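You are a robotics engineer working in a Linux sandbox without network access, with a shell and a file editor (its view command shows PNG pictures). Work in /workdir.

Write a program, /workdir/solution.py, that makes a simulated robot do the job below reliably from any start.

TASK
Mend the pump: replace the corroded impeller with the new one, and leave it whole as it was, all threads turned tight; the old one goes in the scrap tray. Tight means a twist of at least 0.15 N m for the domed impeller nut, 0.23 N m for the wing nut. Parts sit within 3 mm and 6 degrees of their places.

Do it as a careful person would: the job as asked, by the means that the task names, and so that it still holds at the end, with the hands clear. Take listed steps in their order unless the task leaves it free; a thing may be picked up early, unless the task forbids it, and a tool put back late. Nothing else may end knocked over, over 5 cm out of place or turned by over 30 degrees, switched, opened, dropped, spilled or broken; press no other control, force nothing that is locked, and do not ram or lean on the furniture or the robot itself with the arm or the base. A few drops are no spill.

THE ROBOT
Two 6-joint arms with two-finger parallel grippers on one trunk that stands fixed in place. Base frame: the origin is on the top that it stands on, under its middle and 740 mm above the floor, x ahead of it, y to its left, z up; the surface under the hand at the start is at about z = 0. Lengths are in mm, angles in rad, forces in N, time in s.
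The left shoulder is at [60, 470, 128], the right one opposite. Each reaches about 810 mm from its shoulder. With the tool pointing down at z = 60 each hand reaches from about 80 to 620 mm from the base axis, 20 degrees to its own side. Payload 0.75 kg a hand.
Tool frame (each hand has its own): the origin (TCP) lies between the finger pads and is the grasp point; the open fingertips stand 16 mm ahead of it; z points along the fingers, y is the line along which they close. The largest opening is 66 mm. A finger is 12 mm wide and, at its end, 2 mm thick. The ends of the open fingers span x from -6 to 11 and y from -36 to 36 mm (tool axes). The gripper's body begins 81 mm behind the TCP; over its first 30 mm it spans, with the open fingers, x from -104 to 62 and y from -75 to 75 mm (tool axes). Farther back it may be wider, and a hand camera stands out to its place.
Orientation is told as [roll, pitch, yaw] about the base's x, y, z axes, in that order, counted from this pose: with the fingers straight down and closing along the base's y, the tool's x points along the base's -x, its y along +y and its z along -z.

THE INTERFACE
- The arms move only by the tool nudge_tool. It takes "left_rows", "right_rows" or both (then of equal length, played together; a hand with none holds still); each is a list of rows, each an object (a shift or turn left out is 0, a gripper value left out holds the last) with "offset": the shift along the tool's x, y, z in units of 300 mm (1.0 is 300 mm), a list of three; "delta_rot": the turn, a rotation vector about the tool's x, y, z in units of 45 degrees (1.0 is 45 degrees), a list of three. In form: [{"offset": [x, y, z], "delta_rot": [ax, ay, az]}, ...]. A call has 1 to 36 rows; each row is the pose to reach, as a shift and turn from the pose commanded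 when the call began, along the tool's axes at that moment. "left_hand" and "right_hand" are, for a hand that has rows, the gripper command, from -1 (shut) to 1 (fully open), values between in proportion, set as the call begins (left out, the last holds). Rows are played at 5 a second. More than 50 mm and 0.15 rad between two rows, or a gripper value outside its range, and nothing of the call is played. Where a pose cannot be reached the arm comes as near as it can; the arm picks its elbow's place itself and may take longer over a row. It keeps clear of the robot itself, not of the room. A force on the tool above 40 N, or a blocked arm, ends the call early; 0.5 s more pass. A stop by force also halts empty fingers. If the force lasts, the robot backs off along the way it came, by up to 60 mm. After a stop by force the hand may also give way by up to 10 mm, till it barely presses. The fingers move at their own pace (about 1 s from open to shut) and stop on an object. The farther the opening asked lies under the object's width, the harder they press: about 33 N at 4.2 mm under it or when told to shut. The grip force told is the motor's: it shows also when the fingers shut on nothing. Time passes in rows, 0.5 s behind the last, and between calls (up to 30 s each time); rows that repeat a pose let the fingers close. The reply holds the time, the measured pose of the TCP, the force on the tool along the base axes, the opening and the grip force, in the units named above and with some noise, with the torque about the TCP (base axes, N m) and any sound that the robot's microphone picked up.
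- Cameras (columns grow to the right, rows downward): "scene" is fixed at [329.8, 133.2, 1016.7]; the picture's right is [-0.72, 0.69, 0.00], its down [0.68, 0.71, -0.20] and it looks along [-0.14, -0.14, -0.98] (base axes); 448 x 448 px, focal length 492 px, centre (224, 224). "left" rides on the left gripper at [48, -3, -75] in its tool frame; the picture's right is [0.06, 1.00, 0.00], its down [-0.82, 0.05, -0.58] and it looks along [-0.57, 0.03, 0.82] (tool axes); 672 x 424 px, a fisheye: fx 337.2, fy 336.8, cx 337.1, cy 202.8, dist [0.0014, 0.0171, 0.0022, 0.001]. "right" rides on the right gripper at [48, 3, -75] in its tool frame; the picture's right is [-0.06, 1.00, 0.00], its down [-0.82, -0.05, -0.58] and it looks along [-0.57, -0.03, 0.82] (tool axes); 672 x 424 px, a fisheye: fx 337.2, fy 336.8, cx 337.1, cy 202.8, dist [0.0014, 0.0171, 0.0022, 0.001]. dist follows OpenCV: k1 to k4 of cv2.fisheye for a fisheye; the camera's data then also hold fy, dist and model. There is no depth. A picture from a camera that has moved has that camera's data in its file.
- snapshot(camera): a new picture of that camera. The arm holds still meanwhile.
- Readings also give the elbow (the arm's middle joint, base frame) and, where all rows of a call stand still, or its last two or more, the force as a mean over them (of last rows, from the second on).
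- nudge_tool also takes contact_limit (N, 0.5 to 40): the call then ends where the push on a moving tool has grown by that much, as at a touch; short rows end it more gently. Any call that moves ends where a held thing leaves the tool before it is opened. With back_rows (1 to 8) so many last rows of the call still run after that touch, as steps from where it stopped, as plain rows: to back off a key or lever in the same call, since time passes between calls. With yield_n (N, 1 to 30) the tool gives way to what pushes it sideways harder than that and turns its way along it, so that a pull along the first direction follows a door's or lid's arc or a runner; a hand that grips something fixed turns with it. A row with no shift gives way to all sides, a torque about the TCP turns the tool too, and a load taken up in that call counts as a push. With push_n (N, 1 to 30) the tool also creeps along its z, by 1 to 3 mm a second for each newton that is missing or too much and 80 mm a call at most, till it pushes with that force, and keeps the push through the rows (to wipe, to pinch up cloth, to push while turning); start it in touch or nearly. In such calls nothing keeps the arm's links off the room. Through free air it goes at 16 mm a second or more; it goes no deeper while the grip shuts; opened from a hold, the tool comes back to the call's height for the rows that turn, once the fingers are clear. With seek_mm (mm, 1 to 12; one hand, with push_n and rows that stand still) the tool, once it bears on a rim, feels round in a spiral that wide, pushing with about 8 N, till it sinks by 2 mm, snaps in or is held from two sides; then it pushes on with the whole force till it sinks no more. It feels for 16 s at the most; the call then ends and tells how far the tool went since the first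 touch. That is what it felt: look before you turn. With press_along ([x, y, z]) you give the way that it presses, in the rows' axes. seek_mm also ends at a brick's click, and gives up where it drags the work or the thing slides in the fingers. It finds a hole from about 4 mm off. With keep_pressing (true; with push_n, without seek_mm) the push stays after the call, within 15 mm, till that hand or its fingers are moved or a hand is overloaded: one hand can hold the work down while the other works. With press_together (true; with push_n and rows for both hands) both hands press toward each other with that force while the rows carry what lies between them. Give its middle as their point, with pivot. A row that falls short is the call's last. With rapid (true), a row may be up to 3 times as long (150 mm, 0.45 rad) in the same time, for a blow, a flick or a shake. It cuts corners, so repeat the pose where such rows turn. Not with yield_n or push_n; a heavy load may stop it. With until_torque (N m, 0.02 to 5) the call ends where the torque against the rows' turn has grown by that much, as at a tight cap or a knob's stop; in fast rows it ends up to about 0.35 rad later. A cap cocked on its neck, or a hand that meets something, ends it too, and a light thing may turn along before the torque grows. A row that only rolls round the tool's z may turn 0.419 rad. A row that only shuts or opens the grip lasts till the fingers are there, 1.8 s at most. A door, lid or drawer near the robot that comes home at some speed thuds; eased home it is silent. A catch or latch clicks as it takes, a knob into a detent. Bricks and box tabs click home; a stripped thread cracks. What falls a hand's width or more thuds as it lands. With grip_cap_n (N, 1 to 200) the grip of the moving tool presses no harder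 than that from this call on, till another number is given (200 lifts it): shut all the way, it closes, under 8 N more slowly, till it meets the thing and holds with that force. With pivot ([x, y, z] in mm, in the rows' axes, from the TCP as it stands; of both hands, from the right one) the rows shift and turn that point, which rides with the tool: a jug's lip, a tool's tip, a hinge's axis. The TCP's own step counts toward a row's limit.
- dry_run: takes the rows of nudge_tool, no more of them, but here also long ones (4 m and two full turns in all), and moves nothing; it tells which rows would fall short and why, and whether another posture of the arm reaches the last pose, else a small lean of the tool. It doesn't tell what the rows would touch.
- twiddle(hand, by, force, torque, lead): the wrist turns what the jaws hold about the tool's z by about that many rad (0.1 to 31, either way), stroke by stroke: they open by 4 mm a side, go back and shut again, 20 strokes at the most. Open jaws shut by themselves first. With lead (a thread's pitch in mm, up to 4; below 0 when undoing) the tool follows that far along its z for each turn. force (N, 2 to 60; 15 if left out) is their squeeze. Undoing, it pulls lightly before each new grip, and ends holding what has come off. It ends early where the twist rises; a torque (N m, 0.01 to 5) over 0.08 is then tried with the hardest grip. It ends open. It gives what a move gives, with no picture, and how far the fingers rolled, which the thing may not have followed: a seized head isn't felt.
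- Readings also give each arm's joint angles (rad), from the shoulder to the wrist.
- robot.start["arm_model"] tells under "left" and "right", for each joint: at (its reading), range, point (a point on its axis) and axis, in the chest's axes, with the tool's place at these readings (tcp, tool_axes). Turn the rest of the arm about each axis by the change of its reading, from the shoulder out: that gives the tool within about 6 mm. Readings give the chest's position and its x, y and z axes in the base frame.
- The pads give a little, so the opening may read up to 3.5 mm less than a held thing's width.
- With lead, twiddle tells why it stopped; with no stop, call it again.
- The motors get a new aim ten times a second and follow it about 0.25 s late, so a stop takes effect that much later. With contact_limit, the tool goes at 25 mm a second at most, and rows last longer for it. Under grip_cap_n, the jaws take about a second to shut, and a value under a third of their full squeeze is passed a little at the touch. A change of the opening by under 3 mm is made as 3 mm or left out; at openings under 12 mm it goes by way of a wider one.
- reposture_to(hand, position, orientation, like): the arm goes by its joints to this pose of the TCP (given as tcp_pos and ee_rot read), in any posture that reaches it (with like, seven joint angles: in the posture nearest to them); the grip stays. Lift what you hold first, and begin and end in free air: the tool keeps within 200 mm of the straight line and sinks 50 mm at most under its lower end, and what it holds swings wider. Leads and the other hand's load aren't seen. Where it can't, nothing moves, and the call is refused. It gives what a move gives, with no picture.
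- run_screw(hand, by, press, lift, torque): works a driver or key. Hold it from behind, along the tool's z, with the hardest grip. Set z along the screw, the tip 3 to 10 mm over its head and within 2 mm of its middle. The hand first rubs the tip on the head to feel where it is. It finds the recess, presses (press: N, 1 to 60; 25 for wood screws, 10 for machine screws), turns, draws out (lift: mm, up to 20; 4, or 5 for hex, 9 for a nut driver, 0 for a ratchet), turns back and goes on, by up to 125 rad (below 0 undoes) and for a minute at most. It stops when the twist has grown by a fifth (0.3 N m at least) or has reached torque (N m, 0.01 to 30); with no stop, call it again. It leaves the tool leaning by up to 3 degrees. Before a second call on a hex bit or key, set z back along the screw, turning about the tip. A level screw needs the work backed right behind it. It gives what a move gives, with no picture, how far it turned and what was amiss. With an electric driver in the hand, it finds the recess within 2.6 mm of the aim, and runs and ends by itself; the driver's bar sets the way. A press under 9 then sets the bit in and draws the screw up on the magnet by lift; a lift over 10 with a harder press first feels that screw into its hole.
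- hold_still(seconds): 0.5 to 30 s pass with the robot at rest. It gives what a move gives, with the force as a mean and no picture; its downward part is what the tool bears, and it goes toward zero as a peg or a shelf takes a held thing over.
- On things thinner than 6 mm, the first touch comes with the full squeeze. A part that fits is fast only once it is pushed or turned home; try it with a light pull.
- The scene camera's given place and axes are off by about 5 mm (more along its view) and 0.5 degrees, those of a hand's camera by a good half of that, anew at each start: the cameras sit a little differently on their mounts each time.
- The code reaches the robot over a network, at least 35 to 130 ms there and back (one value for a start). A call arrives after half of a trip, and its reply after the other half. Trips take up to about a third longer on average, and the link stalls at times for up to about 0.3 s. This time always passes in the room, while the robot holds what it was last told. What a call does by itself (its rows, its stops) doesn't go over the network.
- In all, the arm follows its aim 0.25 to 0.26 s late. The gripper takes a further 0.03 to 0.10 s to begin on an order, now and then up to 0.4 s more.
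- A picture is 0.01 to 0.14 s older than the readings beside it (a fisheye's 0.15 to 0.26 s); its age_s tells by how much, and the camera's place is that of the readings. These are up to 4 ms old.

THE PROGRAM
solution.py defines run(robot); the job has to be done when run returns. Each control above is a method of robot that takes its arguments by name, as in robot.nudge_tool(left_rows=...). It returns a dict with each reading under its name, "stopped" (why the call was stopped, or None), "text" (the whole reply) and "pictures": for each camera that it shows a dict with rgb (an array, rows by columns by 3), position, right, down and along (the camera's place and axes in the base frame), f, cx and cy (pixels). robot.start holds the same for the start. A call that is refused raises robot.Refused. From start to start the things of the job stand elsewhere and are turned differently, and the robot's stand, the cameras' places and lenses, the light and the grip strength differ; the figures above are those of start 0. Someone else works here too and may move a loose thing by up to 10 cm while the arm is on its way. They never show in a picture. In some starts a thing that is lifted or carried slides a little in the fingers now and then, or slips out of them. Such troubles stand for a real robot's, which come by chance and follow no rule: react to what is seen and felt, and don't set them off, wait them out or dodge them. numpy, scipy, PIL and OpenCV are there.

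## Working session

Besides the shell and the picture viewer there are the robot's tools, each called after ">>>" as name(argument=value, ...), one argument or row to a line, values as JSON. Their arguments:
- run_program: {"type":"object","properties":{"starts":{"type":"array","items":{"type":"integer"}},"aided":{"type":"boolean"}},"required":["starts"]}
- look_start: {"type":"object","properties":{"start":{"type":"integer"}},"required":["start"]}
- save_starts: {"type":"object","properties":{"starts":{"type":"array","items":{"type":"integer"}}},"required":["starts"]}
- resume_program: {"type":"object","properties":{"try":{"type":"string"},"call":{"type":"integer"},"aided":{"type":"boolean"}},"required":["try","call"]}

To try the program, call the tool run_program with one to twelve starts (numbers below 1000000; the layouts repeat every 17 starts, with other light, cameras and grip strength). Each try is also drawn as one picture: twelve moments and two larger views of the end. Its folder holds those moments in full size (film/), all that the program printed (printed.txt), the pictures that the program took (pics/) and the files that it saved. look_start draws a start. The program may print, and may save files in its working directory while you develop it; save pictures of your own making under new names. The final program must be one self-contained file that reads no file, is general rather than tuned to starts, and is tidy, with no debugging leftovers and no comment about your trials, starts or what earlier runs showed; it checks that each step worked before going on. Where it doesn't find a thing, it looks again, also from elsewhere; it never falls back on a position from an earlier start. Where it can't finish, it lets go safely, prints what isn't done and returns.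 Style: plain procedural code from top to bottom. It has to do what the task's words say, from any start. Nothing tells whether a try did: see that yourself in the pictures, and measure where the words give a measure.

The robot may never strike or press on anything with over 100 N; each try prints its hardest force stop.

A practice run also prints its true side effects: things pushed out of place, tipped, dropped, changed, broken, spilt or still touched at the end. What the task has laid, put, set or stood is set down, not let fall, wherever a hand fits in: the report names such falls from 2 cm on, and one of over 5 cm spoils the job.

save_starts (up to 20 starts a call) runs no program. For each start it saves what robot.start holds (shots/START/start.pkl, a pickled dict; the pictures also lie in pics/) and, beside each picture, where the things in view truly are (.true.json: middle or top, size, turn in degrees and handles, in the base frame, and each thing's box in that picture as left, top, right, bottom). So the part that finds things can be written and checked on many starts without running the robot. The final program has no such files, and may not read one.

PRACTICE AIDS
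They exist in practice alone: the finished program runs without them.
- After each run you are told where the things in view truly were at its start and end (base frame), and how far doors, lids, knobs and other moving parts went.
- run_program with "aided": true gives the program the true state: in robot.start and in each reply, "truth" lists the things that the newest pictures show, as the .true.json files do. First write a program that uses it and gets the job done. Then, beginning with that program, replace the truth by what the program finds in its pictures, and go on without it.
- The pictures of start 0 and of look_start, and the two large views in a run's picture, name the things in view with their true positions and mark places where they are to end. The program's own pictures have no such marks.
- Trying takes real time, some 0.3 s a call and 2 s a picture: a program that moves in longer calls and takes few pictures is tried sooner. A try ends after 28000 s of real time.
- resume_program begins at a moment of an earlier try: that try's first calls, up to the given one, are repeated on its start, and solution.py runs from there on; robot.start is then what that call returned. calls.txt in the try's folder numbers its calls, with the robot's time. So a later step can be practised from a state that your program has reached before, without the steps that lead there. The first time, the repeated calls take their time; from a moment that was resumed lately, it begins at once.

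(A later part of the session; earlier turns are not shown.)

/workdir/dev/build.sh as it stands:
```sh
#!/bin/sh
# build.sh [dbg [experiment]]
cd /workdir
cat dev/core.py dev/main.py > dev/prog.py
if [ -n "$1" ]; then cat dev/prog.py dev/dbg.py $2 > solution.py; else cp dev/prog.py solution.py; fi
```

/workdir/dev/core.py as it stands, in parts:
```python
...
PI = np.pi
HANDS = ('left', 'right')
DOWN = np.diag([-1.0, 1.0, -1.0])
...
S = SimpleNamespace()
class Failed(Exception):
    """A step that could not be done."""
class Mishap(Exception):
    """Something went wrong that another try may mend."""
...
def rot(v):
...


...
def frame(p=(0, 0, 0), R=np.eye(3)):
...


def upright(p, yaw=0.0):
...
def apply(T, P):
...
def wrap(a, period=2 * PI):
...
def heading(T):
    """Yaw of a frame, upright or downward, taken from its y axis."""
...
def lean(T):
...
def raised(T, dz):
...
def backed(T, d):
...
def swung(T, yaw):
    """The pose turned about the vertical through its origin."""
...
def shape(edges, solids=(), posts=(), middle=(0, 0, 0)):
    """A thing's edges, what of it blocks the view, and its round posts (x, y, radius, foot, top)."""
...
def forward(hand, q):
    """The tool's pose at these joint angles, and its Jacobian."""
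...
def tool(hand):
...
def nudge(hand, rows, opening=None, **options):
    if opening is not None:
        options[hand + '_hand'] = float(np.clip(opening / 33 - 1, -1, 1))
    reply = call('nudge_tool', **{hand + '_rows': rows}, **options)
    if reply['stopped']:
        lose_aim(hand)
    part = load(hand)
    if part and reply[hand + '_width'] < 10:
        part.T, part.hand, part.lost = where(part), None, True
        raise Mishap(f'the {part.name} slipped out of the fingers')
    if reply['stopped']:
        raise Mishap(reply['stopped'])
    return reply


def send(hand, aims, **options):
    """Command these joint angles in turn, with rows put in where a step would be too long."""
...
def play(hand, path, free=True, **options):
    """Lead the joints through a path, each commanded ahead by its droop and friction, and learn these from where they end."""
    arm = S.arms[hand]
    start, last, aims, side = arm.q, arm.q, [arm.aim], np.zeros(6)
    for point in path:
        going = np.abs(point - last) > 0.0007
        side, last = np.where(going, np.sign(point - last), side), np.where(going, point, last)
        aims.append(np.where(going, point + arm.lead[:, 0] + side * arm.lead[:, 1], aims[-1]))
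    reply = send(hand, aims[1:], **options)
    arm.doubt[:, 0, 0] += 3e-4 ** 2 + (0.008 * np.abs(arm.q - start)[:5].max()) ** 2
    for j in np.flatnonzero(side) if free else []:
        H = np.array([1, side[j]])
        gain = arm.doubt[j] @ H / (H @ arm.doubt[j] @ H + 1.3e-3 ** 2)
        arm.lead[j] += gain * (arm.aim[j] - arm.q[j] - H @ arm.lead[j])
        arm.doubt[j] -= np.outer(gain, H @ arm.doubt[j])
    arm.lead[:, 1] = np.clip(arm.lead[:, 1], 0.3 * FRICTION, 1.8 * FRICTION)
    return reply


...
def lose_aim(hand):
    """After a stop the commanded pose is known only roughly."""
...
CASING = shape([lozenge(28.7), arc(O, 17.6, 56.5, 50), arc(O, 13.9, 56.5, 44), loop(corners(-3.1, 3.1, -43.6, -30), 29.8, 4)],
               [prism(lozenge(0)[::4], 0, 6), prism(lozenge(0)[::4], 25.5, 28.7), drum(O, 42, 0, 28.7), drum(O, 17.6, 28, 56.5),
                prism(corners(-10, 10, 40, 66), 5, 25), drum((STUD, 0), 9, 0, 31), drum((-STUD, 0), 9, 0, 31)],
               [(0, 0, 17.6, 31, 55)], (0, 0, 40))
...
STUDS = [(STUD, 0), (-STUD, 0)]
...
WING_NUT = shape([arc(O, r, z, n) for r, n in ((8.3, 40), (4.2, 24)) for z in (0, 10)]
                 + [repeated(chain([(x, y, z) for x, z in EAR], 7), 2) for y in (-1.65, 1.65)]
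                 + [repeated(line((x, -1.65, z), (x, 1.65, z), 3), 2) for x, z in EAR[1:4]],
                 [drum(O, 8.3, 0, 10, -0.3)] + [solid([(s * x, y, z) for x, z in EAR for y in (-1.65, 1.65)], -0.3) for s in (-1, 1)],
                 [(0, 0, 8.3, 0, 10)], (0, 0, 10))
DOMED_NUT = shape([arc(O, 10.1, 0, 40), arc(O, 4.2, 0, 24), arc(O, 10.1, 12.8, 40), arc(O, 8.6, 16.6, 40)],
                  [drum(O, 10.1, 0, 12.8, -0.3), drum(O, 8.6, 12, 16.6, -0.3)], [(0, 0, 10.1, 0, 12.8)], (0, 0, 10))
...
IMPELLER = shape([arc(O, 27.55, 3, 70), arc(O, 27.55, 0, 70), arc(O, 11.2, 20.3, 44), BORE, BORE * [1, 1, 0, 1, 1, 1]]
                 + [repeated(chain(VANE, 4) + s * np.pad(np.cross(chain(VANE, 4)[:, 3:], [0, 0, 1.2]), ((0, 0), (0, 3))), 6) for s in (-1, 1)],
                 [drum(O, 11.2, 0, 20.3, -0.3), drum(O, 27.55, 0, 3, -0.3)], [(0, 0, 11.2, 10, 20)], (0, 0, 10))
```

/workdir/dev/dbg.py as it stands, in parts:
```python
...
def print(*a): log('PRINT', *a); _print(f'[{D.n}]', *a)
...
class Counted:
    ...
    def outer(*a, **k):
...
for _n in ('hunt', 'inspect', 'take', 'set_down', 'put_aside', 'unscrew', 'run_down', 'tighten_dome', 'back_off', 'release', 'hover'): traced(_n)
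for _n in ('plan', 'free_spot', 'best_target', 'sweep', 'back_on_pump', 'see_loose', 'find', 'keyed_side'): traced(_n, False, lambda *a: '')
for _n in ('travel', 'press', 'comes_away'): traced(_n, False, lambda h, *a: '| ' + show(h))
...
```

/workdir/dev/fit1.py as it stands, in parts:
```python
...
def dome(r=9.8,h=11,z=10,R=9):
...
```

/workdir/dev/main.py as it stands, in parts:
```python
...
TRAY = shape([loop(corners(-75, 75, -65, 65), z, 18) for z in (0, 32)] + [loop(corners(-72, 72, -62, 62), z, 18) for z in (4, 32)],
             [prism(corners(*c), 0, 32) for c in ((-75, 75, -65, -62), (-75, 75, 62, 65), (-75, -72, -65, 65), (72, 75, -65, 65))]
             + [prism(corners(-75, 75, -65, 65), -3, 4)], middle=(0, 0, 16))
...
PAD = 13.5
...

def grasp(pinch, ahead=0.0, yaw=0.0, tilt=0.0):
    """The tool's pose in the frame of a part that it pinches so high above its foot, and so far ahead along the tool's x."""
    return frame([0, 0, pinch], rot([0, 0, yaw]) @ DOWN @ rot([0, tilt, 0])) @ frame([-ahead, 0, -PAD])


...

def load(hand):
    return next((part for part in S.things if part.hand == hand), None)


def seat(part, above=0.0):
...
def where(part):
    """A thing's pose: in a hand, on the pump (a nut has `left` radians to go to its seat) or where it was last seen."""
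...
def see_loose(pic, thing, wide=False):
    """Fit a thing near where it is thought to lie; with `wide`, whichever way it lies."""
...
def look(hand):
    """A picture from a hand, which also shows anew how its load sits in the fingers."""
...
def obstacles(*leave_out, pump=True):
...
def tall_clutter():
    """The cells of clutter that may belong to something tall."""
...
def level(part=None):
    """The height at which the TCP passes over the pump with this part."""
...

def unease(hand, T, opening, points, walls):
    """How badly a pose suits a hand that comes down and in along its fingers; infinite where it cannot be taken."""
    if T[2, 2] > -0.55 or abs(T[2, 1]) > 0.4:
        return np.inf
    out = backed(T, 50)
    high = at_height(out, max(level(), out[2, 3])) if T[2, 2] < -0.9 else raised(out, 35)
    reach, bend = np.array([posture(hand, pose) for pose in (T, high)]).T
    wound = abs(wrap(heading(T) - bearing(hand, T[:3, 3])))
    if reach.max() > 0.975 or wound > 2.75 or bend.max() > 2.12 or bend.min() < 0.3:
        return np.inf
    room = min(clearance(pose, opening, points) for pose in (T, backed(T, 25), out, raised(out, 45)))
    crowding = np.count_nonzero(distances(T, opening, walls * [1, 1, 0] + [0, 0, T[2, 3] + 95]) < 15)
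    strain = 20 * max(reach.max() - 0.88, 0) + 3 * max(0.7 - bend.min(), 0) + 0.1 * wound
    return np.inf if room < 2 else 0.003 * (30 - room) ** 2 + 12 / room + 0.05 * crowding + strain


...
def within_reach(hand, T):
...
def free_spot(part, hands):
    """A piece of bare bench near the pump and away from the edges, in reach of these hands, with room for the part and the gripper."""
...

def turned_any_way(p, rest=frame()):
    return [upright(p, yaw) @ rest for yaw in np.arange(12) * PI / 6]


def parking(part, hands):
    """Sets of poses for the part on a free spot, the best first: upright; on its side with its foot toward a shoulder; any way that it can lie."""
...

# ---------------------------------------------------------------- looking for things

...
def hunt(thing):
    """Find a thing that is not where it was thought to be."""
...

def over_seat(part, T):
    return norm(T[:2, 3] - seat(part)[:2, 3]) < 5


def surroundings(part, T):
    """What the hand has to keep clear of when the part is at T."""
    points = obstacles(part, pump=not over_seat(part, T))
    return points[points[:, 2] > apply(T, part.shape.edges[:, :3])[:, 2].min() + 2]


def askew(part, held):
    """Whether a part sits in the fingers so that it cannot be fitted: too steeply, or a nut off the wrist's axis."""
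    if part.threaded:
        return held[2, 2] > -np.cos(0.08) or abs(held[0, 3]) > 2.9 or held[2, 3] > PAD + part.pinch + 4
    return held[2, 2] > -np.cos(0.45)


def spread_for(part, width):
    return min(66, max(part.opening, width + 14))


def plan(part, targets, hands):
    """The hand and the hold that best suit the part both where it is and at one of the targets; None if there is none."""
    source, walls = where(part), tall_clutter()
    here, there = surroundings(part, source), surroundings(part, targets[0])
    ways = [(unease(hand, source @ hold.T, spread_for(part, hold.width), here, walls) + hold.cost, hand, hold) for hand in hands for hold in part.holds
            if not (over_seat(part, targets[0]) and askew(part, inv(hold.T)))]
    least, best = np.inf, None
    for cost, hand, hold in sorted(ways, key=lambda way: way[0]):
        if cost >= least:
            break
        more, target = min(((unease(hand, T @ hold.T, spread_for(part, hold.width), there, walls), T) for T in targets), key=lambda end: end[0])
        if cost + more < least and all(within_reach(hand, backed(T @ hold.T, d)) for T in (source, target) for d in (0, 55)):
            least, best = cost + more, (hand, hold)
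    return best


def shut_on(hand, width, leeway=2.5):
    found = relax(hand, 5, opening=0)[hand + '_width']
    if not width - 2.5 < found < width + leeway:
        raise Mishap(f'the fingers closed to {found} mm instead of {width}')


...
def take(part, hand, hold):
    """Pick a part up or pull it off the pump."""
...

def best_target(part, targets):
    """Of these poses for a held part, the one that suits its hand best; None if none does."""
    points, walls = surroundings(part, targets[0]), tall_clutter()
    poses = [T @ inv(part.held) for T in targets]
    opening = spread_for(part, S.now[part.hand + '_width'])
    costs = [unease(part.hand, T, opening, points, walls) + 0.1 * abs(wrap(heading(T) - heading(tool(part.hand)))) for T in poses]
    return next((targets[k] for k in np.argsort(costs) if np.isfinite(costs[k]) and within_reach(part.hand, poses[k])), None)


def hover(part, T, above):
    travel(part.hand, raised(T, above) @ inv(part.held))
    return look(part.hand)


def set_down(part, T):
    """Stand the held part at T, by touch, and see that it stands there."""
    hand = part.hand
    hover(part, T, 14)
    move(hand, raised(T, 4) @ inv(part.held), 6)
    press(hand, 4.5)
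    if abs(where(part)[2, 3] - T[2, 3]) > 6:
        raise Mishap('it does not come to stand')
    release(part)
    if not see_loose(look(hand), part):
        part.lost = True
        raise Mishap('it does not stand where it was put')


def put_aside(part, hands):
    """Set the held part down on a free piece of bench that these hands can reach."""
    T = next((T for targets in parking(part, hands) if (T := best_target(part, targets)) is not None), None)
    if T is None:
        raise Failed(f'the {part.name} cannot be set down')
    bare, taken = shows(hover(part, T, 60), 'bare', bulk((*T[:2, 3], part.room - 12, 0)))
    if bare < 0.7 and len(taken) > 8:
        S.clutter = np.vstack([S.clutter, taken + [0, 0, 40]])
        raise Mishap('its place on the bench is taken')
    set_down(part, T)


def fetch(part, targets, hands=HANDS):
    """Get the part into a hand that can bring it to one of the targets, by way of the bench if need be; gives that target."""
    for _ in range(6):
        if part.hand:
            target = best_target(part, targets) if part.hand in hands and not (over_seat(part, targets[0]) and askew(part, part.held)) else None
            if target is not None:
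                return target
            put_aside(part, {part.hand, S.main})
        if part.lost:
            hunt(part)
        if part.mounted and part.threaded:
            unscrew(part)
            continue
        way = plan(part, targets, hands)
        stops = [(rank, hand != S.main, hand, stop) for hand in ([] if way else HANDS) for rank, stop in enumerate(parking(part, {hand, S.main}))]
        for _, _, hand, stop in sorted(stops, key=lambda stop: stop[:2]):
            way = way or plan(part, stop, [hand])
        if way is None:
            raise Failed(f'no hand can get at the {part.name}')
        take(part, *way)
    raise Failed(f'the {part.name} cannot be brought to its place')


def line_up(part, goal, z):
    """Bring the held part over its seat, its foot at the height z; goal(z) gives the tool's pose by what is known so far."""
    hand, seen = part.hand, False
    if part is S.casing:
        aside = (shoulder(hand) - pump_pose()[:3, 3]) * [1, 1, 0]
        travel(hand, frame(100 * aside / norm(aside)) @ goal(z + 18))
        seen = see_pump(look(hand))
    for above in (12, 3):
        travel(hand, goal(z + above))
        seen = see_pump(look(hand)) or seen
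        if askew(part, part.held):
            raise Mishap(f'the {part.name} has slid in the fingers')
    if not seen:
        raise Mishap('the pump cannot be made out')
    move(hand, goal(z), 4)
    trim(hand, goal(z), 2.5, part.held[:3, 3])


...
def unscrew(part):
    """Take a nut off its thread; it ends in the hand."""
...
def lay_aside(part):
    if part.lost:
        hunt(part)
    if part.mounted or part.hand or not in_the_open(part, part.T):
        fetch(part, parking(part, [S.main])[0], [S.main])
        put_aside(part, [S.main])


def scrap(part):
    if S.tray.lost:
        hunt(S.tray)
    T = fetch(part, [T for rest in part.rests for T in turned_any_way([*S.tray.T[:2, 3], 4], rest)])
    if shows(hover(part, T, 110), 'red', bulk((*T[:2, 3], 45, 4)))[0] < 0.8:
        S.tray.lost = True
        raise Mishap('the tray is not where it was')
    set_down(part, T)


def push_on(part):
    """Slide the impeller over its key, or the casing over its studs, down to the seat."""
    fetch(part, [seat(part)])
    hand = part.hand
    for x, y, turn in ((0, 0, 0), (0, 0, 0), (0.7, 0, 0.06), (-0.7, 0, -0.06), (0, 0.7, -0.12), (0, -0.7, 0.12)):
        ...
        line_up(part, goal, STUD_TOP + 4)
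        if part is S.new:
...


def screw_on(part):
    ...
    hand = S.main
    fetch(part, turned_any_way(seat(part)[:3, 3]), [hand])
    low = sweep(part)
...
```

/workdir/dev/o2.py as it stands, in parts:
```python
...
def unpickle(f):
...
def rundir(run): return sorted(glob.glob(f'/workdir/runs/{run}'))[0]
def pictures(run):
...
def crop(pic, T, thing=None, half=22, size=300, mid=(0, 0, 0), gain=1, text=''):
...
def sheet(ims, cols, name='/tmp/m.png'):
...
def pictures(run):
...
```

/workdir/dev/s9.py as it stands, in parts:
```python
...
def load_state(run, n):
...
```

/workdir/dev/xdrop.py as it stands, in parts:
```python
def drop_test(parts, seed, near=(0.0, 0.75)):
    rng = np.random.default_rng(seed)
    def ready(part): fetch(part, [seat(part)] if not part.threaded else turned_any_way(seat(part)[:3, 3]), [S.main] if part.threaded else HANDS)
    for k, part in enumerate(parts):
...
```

View /tmp/m.png

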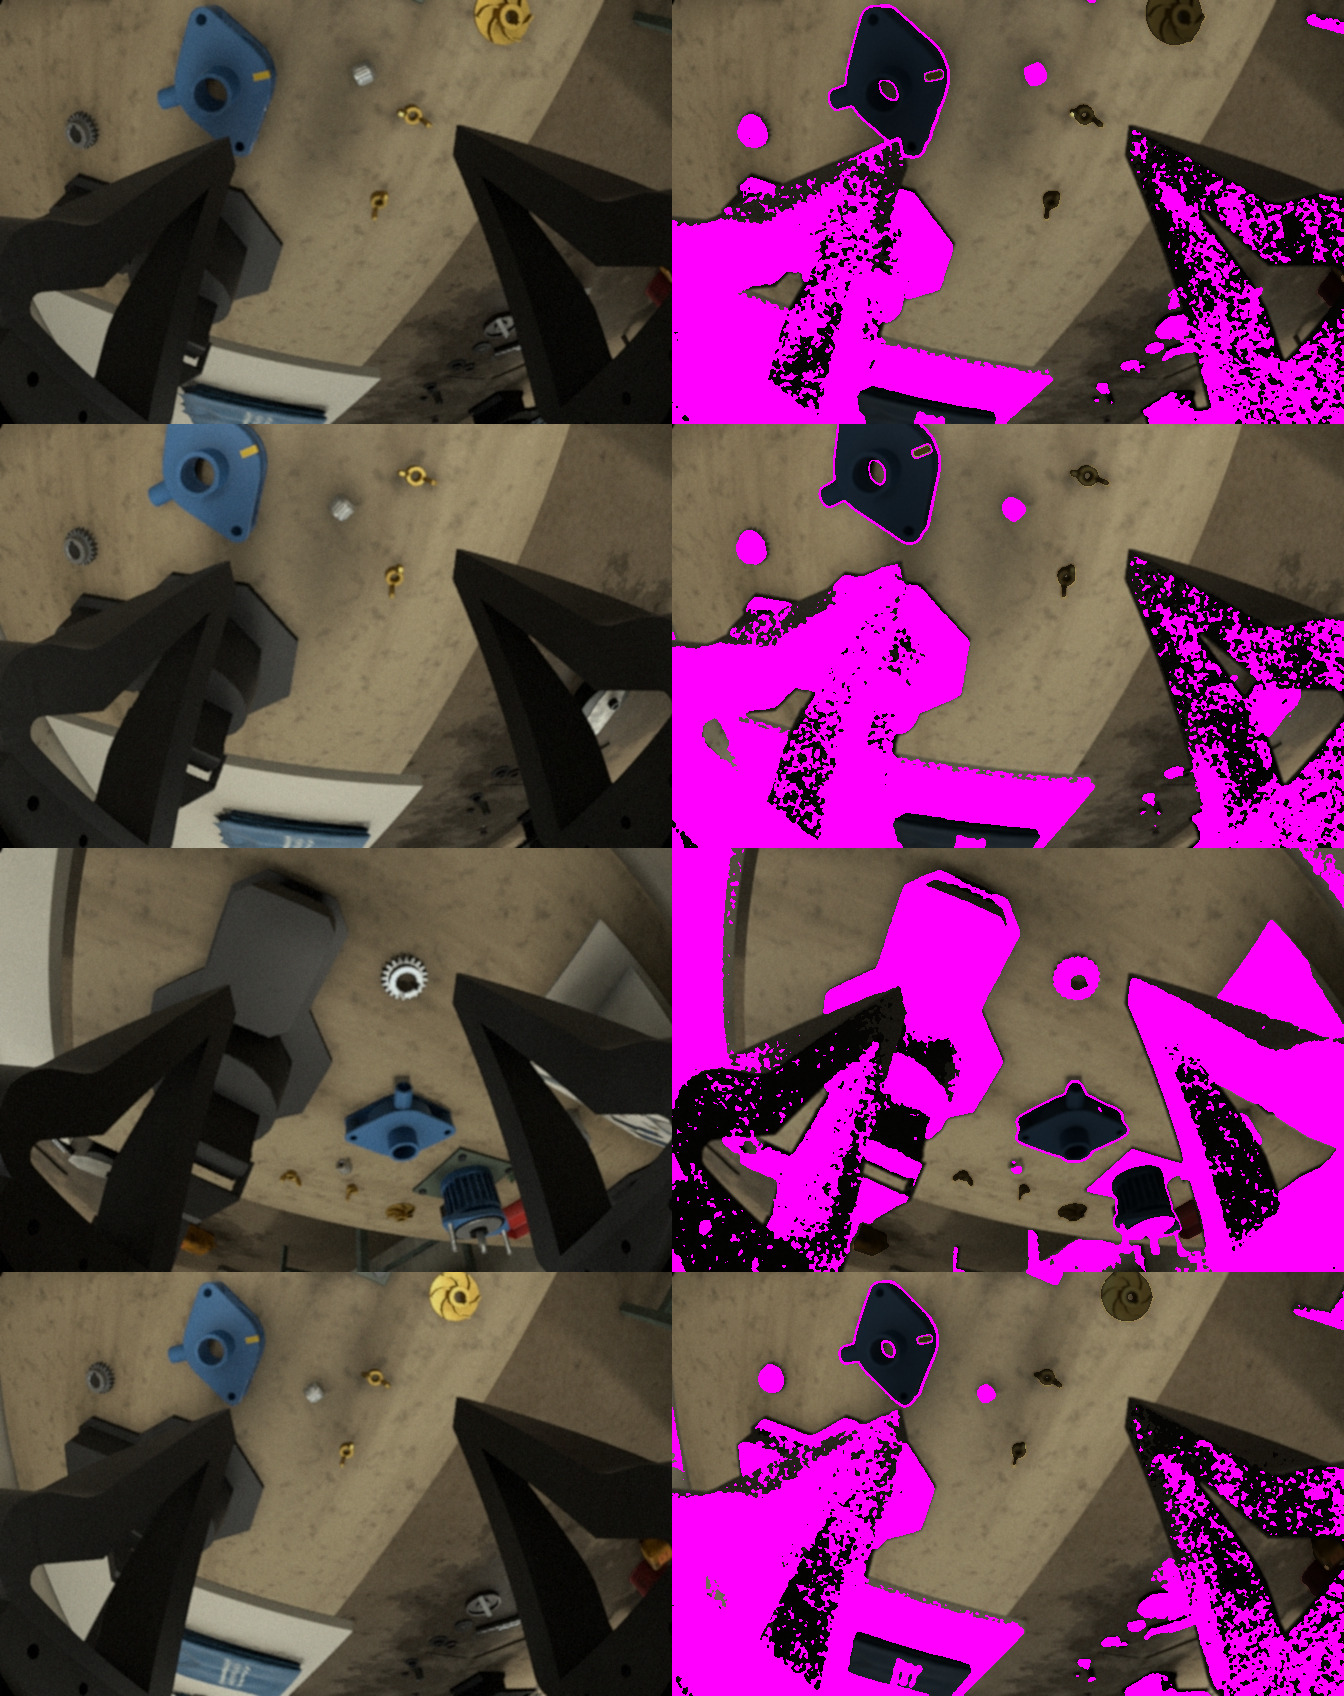

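```bash
cd /workdir/dev; grep -n "TRUTH domed\|fit DOMED" /workdir/runs/029_start0/log.txt | cut -c1-170 | sed -E 's/  +/ /g' | awk '$2>=355 && $2<=436' | tail -42; cat > s10.py <<'E'
from s9 import *
pics = pictures('029_start0'); load_state('029_start0', 360); ims = []
fits = unpickle(rundir('029_start0') + '/fits.pkl')
for n in (355, 357, 387, 389, 391, 393, 396, 408, 410, 412, 419, 422, 424, 431, 433, 435):
    f = [f for f in fits if f[0] == n and f[1] == 'DOMED_NUT']
    if not f: continue
    f = max(f, key=lambda f: f[4]); p = ready(pics[n])
    ims.append(crop(p, f[2], None, 17, 330, (0, 0, 10), 1.3, f'{f[4]:.2f}'))
sheet(ims, 4)
E
python s10.py
```

```text
177: 381 753.8 fit DOMED_NUT pic381 score 0.70 n 48 [ 186.7 -134.8 10.4] yaw 176.6 lean 89.8 off 
178: 381 753.8 fit DOMED_NUT pic381 score 0.57 n 115 [451. 6.8 9.3] yaw 25.2 lean 89.7 off 
179: 381 753.8 fit DOMED_NUT pic381 score 0.38 n 90 [ 56.7 -259. 14.6] yaw 34.3 lean 89.3 off 
180: 381 753.8 fit DOMED_NUT pic381 score 0.54 n 104 [ 177.8 -207. 9.9] yaw -44.9 lean 89.1 off 
185: 384 764.0 fit DOMED_NUT pic384 score 0.32 n 31 [478.5 15.1 23.3] yaw -61.0 lean 89.9 off 
189: 387 772.0 fit DOMED_NUT pic387 score 0.52 n 34 [ 148. -473.8 16.4] yaw 176.5 lean 90.0 off 
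190: 387 772.0 fit DOMED_NUT pic387 score 0.54 n 117 [ 168.1 -216.7 12.7] yaw -41.5 lean 89.7 off 
194: 389 779.6 fit DOMED_NUT pic389 score 0.45 n 97 [ 168.5 -214.3 12.2] yaw -45.8 lean 89.9 off 
204: 391 786.3 fit DOMED_NUT pic391 score 0.38 n 124 [ 168.8 -214.1 8.8] yaw 135.1 lean 89.6 off [-0.1 -3.2 0.3 -0.4 -0.1 0. ]
207: 393 788.3 fit DOMED_NUT pic393 score 0.38 n 121 [ 169.4 -213.4 8.1] yaw 135.0 lean 89.6 off [ 0.2 -0.7 0.9 -0.4 0. 0. ]
210: 395 790.2 TRUTH domed impeller nut (178.0, -210.0, 10.0, 135.0, 90)
212: 396 791.9 fit DOMED_NUT pic396 score 0.48 n 89 [ 169.8 -214.5 8.6] yaw 115.8 lean 89.7 off [-1.2 0.1 -0.3 -0.4 -0. 0. ]
213: 396 791.9 fit DOMED_NUT pic396 score 0.50 n 89 [ 169.4 -214.9 9.2] yaw 130.9 lean 88.4 off 
214: 397 791.9 TRUTH domed impeller nut (172.0, -216.0, 56.0, 135.0, 90)
220: 398 794.1 TRUTH domed impeller nut (177.0, -276.0, 70.0, 127.0, 91)
222: 399 796.0 fit DOMED_NUT pic399 score 0.60 n 92 [ 166.8 -280.8 69.8] yaw -83.3 lean 89.2 off [ 0. 0.7 -1. 0.7 -0.1 0. ]
223: 399 796.0 fit DOMED_NUT pic399 score 0.61 n 92 [ 167. -280.7 69.6] yaw -64.6 lean 87.9 off 
226: 400 796.0 TRUTH domed impeller nut (179.0, -275.0, 24.0, 127.0, 90)
228: 401 798.4 fit DOMED_NUT pic401 score 0.50 n 91 [ 169.3 -279.3 23.9] yaw 105.1 lean 89.7 off [ 0. 0.4 0. -0.7 0.1 0. ]
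229: 401 798.4 fit DOMED_NUT pic401 score 0.53 n 90 [ 169.5 -279.1 23.7] yaw 124.0 lean 87.6 off 
230: 402 798.4 TRUTH domed impeller nut (181.0, -277.0, 14.0, 127.0, 90)
231: 403 800.2 TRUTH domed impeller nut (182.0, -277.0, 10.0, 127.0, 90)
232: 404 801.7 TRUTH domed impeller nut (184.0, -274.0, 10.0, 126.0, 90)
235: 405 803.1 TRUTH domed impeller nut (184.0, -273.0, 10.0, 126.0, 90)
236: 408 807.5 fit DOMED_NUT pic408 score 0.50 n 122 [ 174.2 -278.1 9.3] yaw 126.9 lean 89.7 off [-0.7 0.5 -0.8 -0.3 0.4 0. ]
246: 410 811.0 fit DOMED_NUT pic410 score 0.50 n 104 [ 173.7 -278.2 9.7] yaw 126.9 lean 88.5 off [ 0.3 0.7 -0.5 -1.5 -0. -0. ]
249: 412 812.9 fit DOMED_NUT pic412 score 0.49 n 114 [ 172.9 -278.4 11.4] yaw -54.4 lean 90.0 off [ 0.2 1.3 -0.8 0. -0.2 0. ]
253: 419 820.7 fit DOMED_NUT pic419 score 0.41 n 88 [ 172.5 -277.6 9.7] yaw 97.9 lean 89.8 off [ 0.7 -1.5 0.2 -0.2 -0.2 0. ]
254: 419 820.7 fit DOMED_NUT pic419 score 0.47 n 85 [ 172.9 -277.5 8.7] yaw 121.4 lean 88.8 off 
255: 420 820.7 TRUTH domed impeller nut (189.0, -269.0, 56.0, 126.0, 90)
261: 421 823.1 TRUTH domed impeller nut (179.0, -272.0, 71.0, 149.0, 90)
263: 422 825.5 fit DOMED_NUT pic422 score 0.47 n 87 [ 170.8 -279.2 70.2] yaw 138.8 lean 89.4 off [-0.6 -0.9 0.4 -0.4 -0.4 -0. ]
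264: 422 825.5 fit DOMED_NUT pic422 score 0.51 n 84 [ 172. -277.9 66.5] yaw 148.0 lean 84.9 off 
267: 423 825.5 TRUTH domed impeller nut (177.0, -275.0, 24.0, 150.0, 91)
269: 424 827.8 fit DOMED_NUT pic424 score 0.39 n 86 [ 169.5 -281.4 23.7] yaw 66.4 lean 90.0 off [ 0.2 0.5 -0.1 -0.4 0.1 -0. ]
270: 424 827.8 fit DOMED_NUT pic424 score 0.42 n 85 [ 171.7 -280.5 20.3] yaw 147.6 lean 82.5 off 
271: 425 827.8 TRUTH domed impeller nut (178.0, -273.0, 14.0, 150.0, 91)
272: 426 829.7 TRUTH domed impeller nut (179.0, -272.0, 10.0, 150.0, 91)
273: 427 831.2 TRUTH domed impeller nut (179.0, -272.0, 10.0, 150.0, 90)
276: 431 837.1 fit DOMED_NUT pic431 score 0.45 n 110 [ 170.5 -279.2 11.5] yaw -28.7 lean 90.0 off [ 0.4 2.4 -0.9 0. -0.3 -0. ]
286: 433 839.2 fit DOMED_NUT pic433 score 0.40 n 104 [ 171.1 -279. 9.6] yaw 149.9 lean 88.6 off [-0.5 -1.6 0.4 -1.4 -0. 0. ]
289: 435 841.2 fit DOMED_NUT pic435 score 0.38 n 114 [ 170.3 -278.7 11. ] yaw 149.4 lean 90.0 off [ 0.9 1.1 -0.1 -0. -0. -0. ]
```

View /tmp/m.png

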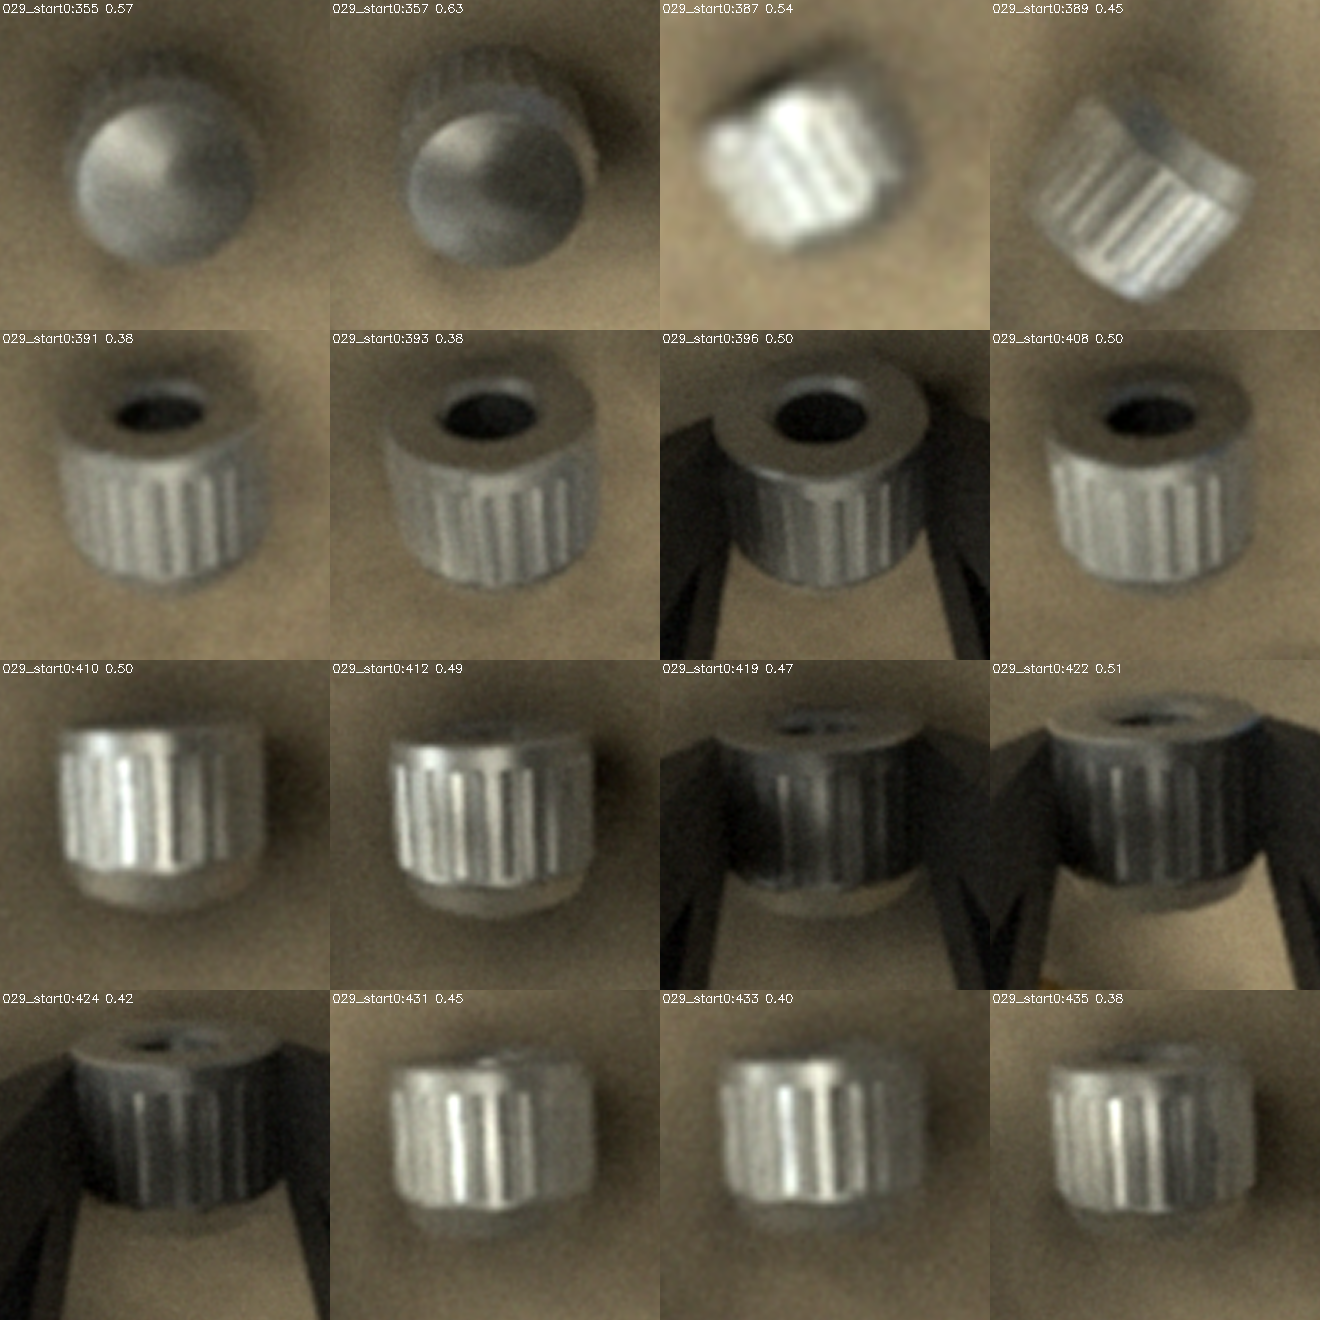

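```bash
cd /workdir/dev; cp core.py core_029.py; cp main.py main_029.py
python - <<'E'
import re
def sub(s, a, b):
    assert s.count(a) == 1, (s.count(a), a)
    return s.replace(a, b)
c = open('core.py').read()
c = sub(c, """    if reply['stopped']:
        lose_aim(hand)
""", """    stopped = reply['stopped'] or next((key for key in reply if 'out of reach' in key), None)
    if stopped:
        lose_aim(hand)
""")
c = sub(c, """    if reply['stopped']:
        raise Mishap(reply['stopped'])
""", """    if stopped:
        raise Mishap(stopped)
""")
c = sub(c, """    reply = send(hand, aims[1:], **options)
""", """    reply = send(hand, aims[1:], **options)
    if free and norm(forward(hand, arm.q)[1][:3] @ (arm.aim - arm.q - arm.lead[:, 0])) > 25:
        if norm(reply[hand + '_wrist_force']) < 10:
            lose_aim(hand)
        raise Mishap(f'the {hand} hand does not get where it is sent')
""")
open('core.py', 'w').write(c)

m = open('main.py').read()
m = sub(m, m[m.index('def grasp('):m.index('def load(')], '''def grasp(pinch, ahead=0.0, yaw=0.0, tilt=0.0, deep=0.0):
    """The tool's pose in the frame of a part that it pinches so high above its foot, so far ahead along the tool's x and so much deeper than its pads."""
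    return frame([0, 0, pinch], rot([0, 0, yaw]) @ DOWN @ rot([0, tilt, 0])) @ frame([-ahead, 0, deep - PAD])


def holds(pinch, ahead, width, yaws, tilts, cost=0.0, deep=0.0):
    return [SimpleNamespace(T=grasp(pinch, ahead, yaw, tilt, deep), width=width, cost=cost + abs(tilt)) for yaw in yaws for tilt in tilts]


def list_things():
    """What is known of each thing: `rests` are the ways it can lie, `tips` the leans from which it rocks upright,
    `period` is the turn after which it looks alike and `faint` the least score of a good fit."""
    def thing(name, seat=None, mounted=True, rests=(frame(),), tips=(0.2,), faint=0.45, **kind):
        return SimpleNamespace(name=name, seat=seat, mounted=mounted, rests=rests, tips=tips, faint=faint,
                               T=None, hand=None, held=None, lost=False, left=0.0, turn=0.0, **kind)
    any_way, along, across, rolls = np.arange(24) * PI / 12, (0, PI), (-PI / 2, PI / 2), (0, -0.2, 0.2, -0.38, 0.38)
    slight, steep, all_round = (0, -0.2, 0.2, -0.36, 0.36), (-0.5, 0.5, -0.65, 0.65, -0.76, 0.76, -0.89), np.arange(-21, 21) * 0.15
    wing = dict(shape=WING_NUT, colour='brass', area=330, bulk=bulk((0, 0, 17, 22)), room=42, period=PI, threaded=True, pinch=5.5, width=15.7, opening=42,
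                holds=holds(5.5, 0, 15.7, along, [0]) + holds(7, 3, 15.7, along, all_round, 3)
                + holds(16, 3, 33, np.add.outer(across, rolls).ravel(), all_round, 5, 2.6), tips=(0.15, 0.3, 0.45),
                rests=[frame()] + [frame([0, 0, 8.3], rot([PI / 2, 0, 0]) @ rot([0, 0, a])) for a in rolls] + [frame([0, 0, 22], DOWN)])
    impeller = dict(shape=IMPELLER, area=2200, bulk=bulk((0, 0, 28, 10), (0, 0, 11, 20)), room=48, period=PI / 3, threaded=False, pinch=17.0, opening=42,
                    holds=holds(17, 3, 22.3, any_way, slight + steep) + holds(5, 3, 55, any_way[::2], PI + np.array(slight + steep), 3),
                    rests=[frame(), frame([0, 0, 20.3], DOWN)])
    S.wings = [thing('wing nut', (x, 0, 127), **wing) for x, _ in STUDS]
    S.casing = thing('casing', (0, 0, 96), shape=CASING, colour='blue', area=8000, room=82, period=PI, threaded=False,
                     bulk=bulk((0, 0, 44, 29), (0, 0, 18, 57), (0, 55, 12, 25), *[(*c, 12, 31) for c in STUDS]), pinch=37.5, opening=55,
                     holds=holds(37.5, 2.5, 35.3, across, slight[:3]) + holds(37.5, 2.5, 35.3, along, slight[:3], 0.5) + holds(44, 3, 35.3, any_way[::2], slight + steep, 3))
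    S.dome = thing('domed nut', (0, 0, 127), shape=DOMED_NUT, colour='grey', area=380, bulk=bulk((0, 0, 10, 19)), room=42, period=0.1,
                   threaded=True, pinch=6.3, width=18.6, opening=35, faint=0.38, tips=(0.15, 0.3, 0.45),
                   holds=holds(6.3, 0, 18.6, any_way, [0]) + holds(7.5, 3, 18.6, any_way[::2], all_round, 3, 1.0),
                   rests=[frame(), frame([0, 0, 10.1], rot([PI / 2, 0, 0])), frame([0, 0, 19], DOWN)])
    S.old = thing('corroded impeller', (0, 0, 107), colour='green', faint=0.33, **impeller)
    S.new = thing('new impeller', (0, 0, 107), False, colour='brass', faint=0.4, tips=(0.3, 0.7, 1.0, 1.15, 1.27), **impeller)
    S.tray = thing('scrap tray', None, False, shape=TRAY, colour='red', area=17000, room=110, period=PI,
                   bulk=np.vstack([TRAY.edges[:, :3], bulk((0, 0, 50, 4))]))
    S.things = [*S.wings, S.casing, S.dome, S.old, S.new, S.tray]
    S.clutter, S.wood, S.main = np.zeros((0, 3)), {}, None


''')
m = sub(m, m[m.index('def turned_any_way('):m.index('# ---------------------------------------------------------------- looking for things')], '')
m = sub(m, "    if T[2, 2] > -0.55 or abs(T[2, 1]) > 0.4:\n        return np.inf\n    out", "    if not upward_wrist(T):\n        return np.inf\n    out")
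m = sub(m, "def unease(", '''def upward_wrist(T):
    """Whether the fingers point down, more or less, and close about level."""
    return T[2, 2] < -0.37 and abs(T[2, 1]) < 0.4


def unease(''')
m = sub(m, "3 * max(0.7 - bend.min(), 0) + 0.1 * wound", "3 * max(0.7 - bend.min(), 0) + 0.1 * wound + 4 * (1 + T[2, 2]) + 5 * abs(T[2, 1])")
m = sub(m, m[m.index('def over_seat('):m.index('def shut_on(')], '''def over_seat(part, T):
    return norm(T[:2, 3] - seat(part)[:2, 3]) < 5


def underside(part, T):
    return apply(T, part.shape.edges[:, :3])[:, 2].min()


def surroundings(part, T):
    """What the hand has to keep clear of when the part is at T."""
    points = obstacles(part, pump=not over_seat(part, T))
    return points[points[:, 2] > underside(part, T) + 2]


def askew(part, held):
    """Whether a part sits in the fingers so that it cannot be fitted: too steeply, or a nut off the wrist's axis."""
    if part.threaded:
        return held[2, 2] > -np.cos(0.08) or abs(held[0, 3]) > 2.9 or held[2, 3] > PAD + part.pinch + 4
    return held[2, 2] > -np.cos(0.45)


def spread_for(part, width):
    return min(66, max(part.opening, width + 14))


def targets(part, held, spot):
    """Poses for a part that sits so in the fingers, each with its cost. With no spot, they are on its seat.
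    On a spot, upright is best, then a lean from which it rocks upright, then any other way that it can lie."""
    yaws = np.arange(12) * PI / 6
    if spot is None:
        return [] if askew(part, held) else [(0, swung(seat(part), yaw)) for yaw in (yaws if part.threaded else [0])]
    out = []
    for rest in part.rests:
        for tip in {0.0} | {side * tip for tip in (part.tips if rest is part.rests[0] else part.tips[:1]) for side in (-1, 1)}:
            T = rest @ frame(R=rot(tip * held[1, :3]))
            T[:3, 3] -= [*apply(T, part.shape.middle)[:2], underside(part, T)]
            if upward_wrist(T @ inv(held)):
                out += [(25 * (1 - rest[2, 2]) + 8 * abs(tip), upright(spot, yaw) @ T) for yaw in yaws]
    return sorted(out, key=lambda target: target[0])


def best_target(part, hand, held, width, spot, turned_from, limit=np.inf):
    """Of the part's targets, the one that suits the hand best, with its cost; None if none costs less than the limit."""
    points, walls, best = surroundings(part, seat(part) if spot is None else frame(spot)), tall_clutter(), None
    for cost, T in targets(part, held, spot):
        pose = T @ inv(held)
        if cost < limit:
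            cost += unease(hand, pose, spread_for(part, width), points, walls) + 0.1 * abs(wrap(heading(pose) - turned_from))
            if cost < limit and within_reach(hand, pose) and within_reach(hand, backed(pose, 55)):
                limit, best = cost, T
    return best, limit


def plan(part, hand, spot):
    """The hold that best suits the part both where it is and at its target, with its cost; None if there is none."""
    source, walls = where(part), tall_clutter()
    if abs(underside(part, source)) < 4:
        source = raised(source, -underside(part, source))
    points = surroundings(part, source)
    ways = [(unease(hand, source @ hold.T, spread_for(part, hold.width), points, walls) + hold.cost, hold)
            for hold in part.holds if spot is not None or not askew(part, inv(hold.T))]
    best, least = None, np.inf
    for cost, hold in sorted(ways, key=lambda way: way[0]):
        pose = source @ hold.T
        if cost < least:
            target, more = best_target(part, hand, inv(hold.T), hold.width, spot, heading(pose), least - cost)
            if target is not None and within_reach(hand, pose) and within_reach(hand, backed(pose, 55)):
                best, least = hold, cost + more
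    return best, least


def target_now(part, spot):
    """The best target for the part as it is now held."""
    return best_target(part, part.hand, part.held, S.now[part.hand + '_width'], spot, heading(tool(part.hand)))[0]


''')
m = sub(m, m[m.index('def best_target(part, targets):'):m.index('def hover(')], '')
m = sub(m, """    if not see_loose(look(hand), part):
        part.lost = True
        raise Mishap('it does not stand where it was put')
""", """    if not see_loose(look(hand), part, wide=T[2, 2] < 0.995):
        hunt(part)
""")
m = sub(m, "    T = next((T for targets in parking(part, hands) if (T := best_target(part, targets)) is not None), None)\n", "    T = target_now(part, free_spot(part, hands))\n")
m = sub(m, m[m.index('def fetch('):m.index('def line_up(')], '''def fetch(part, spot, hands=HANDS):
    """Get the part into one of these hands so that it can be brought to the spot or, with none, to its seat,
    by way of the bench if need be; gives its pose there."""
    for _ in range(6):
        if part.hand:
            target = target_now(part, spot) if part.hand in hands else None
            if target is not None:
                return target
            put_aside(part, {part.hand, S.main})
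        if part.lost:
            hunt(part)
        if part.mounted and part.threaded:
            unscrew(part)
            continue
        ways = [(hand, *plan(part, hand, spot)) for hand in hands]
        if not any(hold for _, hold, _ in ways):
            ways = [(hand, *plan(part, hand, free_spot(part, {hand, S.main}))) for hand in HANDS]
        hand, hold, _ = min(ways, key=lambda way: way[2] + (way[0] != S.main))
        if hold is None:
            raise Failed(f'no hand can get at the {part.name}')
        hold.cost += 2
        take(part, hand, hold)
        hold.cost -= 2
    raise Failed(f'the {part.name} cannot be brought to its place')


''')
m = sub(m, "fetch(part, parking(part, [S.main])[0], [S.main])", "fetch(part, free_spot(part, [S.main]), [S.main])")
m = sub(m, "fetch(part, [T for rest in part.rests for T in turned_any_way([*S.tray.T[:2, 3], 4], rest)])", "fetch(part, np.array([*S.tray.T[:2, 3], 4]))")
m = sub(m, "fetch(part, [seat(part)])", "fetch(part, None)")
m = sub(m, "fetch(part, turned_any_way(seat(part)[:3, 3]), [hand])", "fetch(part, None, [hand])")
open('main.py', 'w').write(m)
d = open('dbg.py').read()
d = sub(d, "for _n in ('plan', 'free_spot', 'best_target',", "for _n in ('plan', 'free_spot', 'target_now',")
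open('dbg.py', 'w').write(d)
x = open('xdrop.py').read()
x = sub(x, "fetch(part, [seat(part)] if not part.threaded else turned_any_way(seat(part)[:3, 3]), ", "fetch(part, None, ")
open('xdrop.py', 'w').write(x)
E
./build.sh; cat > s11.py <<'E'
from s9 import *
load_state('029_start0', 360)
def tilt(T): return np.degrees(np.arctan2(-T[2, 0], -T[2, 2]))
for part, rests in ((S.dome, S.dome.rests), (S.wings[0], [S.wings[0].rests[k] for k in (0, 1, 2, 4, 6)]), (S.new, S.new.rests)):
    keep = part.T
    for rest in rests:
        for yaw in (0, 1.0, 2.1, 3.1, 4.2, 5.3) if abs(rest[2, 2]) < 0.5 else (0,):
            part.T = upright([175, -240, 0], yaw) @ rest; t0 = time.time(); spot = free_spot(part, ['right'])
            hold, cost = plan(part, 'right', spot)
            if hold is None: print(part.name, rest[2, :3], yaw, 'NONE', time.time() - t0); continue
            T, more = best_target(part, 'right', inv(hold.T), hold.width, spot, heading(part.T @ hold.T))
            print(f'{part.name} {rest[2, :3]} yaw {yaw} cost {cost:.1f} w {hold.width} pick tilt {tilt(part.T @ hold.T):.0f} side {np.degrees((part.T @ hold.T)[2, 1]):.0f} place tilt {tilt(T @ hold.T):.0f} lean {np.degrees(lean(T)):.0f} {time.time() - t0:.1f}s')
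    part.T = keep
E
python s11.py
```

```text
domed nut [0. 0. 1.] yaw 0 cost 1.3 w 18.6 pick tilt -0 side 0 place tilt -0 lean 0 0.9s
domed nut [0. 1. 0.] yaw 0 cost 10.5 w 18.6 pick tilt 47 side 0 place tilt -34 lean 9 1.0s
domed nut [0. 1. 0.] yaw 1.0 cost 33.3 w 18.6 pick tilt -13 side 0 place tilt -13 lean 90 1.2s
domed nut [0. 1. 0.] yaw 2.1 cost 16.3 w 18.6 pick tilt 30 side 0 place tilt -34 lean 26 2.4s
domed nut [0. 1. 0.] yaw 3.1 cost 25.8 w 18.6 pick tilt 21 side 0 place tilt -43 lean 26 1.1s
domed nut [0. 1. 0.] yaw 4.2 cost 13.5 w 18.6 pick tilt -13 side -0 place tilt 52 lean 26 0.9s
domed nut [0. 1. 0.] yaw 5.3 cost 12.5 w 18.6 pick tilt 30 side 0 place tilt -34 lean 26 1.9s
domed nut [ 0.  0. -1.] yaw 0 cost 57.4 w 18.6 pick tilt -8 side 0 place tilt -8 lean 180 1.4s
wing nut [0. 0. 1.] yaw 0 cost 7.5 w 33 pick tilt -0 side 0 place tilt -0 lean 0 0.7s
wing nut [0. 1. 0.] 0 NONE 0.4497058391571045
wing nut [0. 1. 0.] 1.0 NONE 0.3982110023498535
wing nut [0. 1. 0.] yaw 2.1 cost 11.7 w 33 pick tilt 47 side 0 place tilt -34 lean 9 2.2s
wing nut [0. 1. 0.] yaw 3.1 cost 17.5 w 33 pick tilt 21 side 0 place tilt -43 lean 26 2.0s
wing nut [0. 1. 0.] yaw 4.2 cost 16.1 w 33 pick tilt -13 side 0 place tilt 52 lean 26 1.4s
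wing nut [0. 1. 0.] 5.3 NONE 0.299771785736084
wing nut [-0.2   0.98  0.  ] 0 NONE 0.28756046295166016
wing nut [-0.2   0.98  0.  ] 1.0 NONE 0.24092936515808105
wing nut [-0.2   0.98  0.  ] yaw 2.1 cost 11.7 w 33 pick tilt 47 side 0 place tilt -34 lean 9 2.0s
wing nut [-0.2   0.98  0.  ] yaw 3.1 cost 17.5 w 33 pick tilt 21 side 0 place tilt -43 lean 26 2.1s
wing nut [-0.2   0.98  0.  ] yaw 4.2 cost 16.0 w 33 pick tilt -13 side 0 place tilt 52 lean 26 1.4s
wing nut [-0.2   0.98  0.  ] 5.3 NONE 0.23012757301330566
wing nut [-0.37  0.93  0.  ] 0 NONE 0.18208098411560059
wing nut [-0.37  0.93  0.  ] 1.0 NONE 0.18189239501953125
wing nut [-0.37  0.93  0.  ] yaw 2.1 cost 11.7 w 33 pick tilt 47 side 0 place tilt -34 lean 9 2.1s
wing nut [-0.37  0.93  0.  ] yaw 3.1 cost 17.5 w 33 pick tilt 21 side 0 place tilt -43 lean 26 1.6s
wing nut [-0.37  0.93  0.  ] yaw 4.2 cost 16.1 w 33 pick tilt -13 side -0 place tilt 52 lean 26 1.2s
wing nut [-0.37  0.93  0.  ] 5.3 NONE 0.18396830558776855
wing nut [ 0.  0. -1.] 0 NONE 0.33496642112731934
new impeller [0. 0. 1.] yaw 0 cost 3.0 w 22.3 pick tilt -0 side 0 place tilt -0 lean 0 0.6s
new impeller [ 0.  0. -1.] yaw 0 cost 59.9 w 55 pick tilt 11 side 0 place tilt 11 lean 180 0.4s
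```

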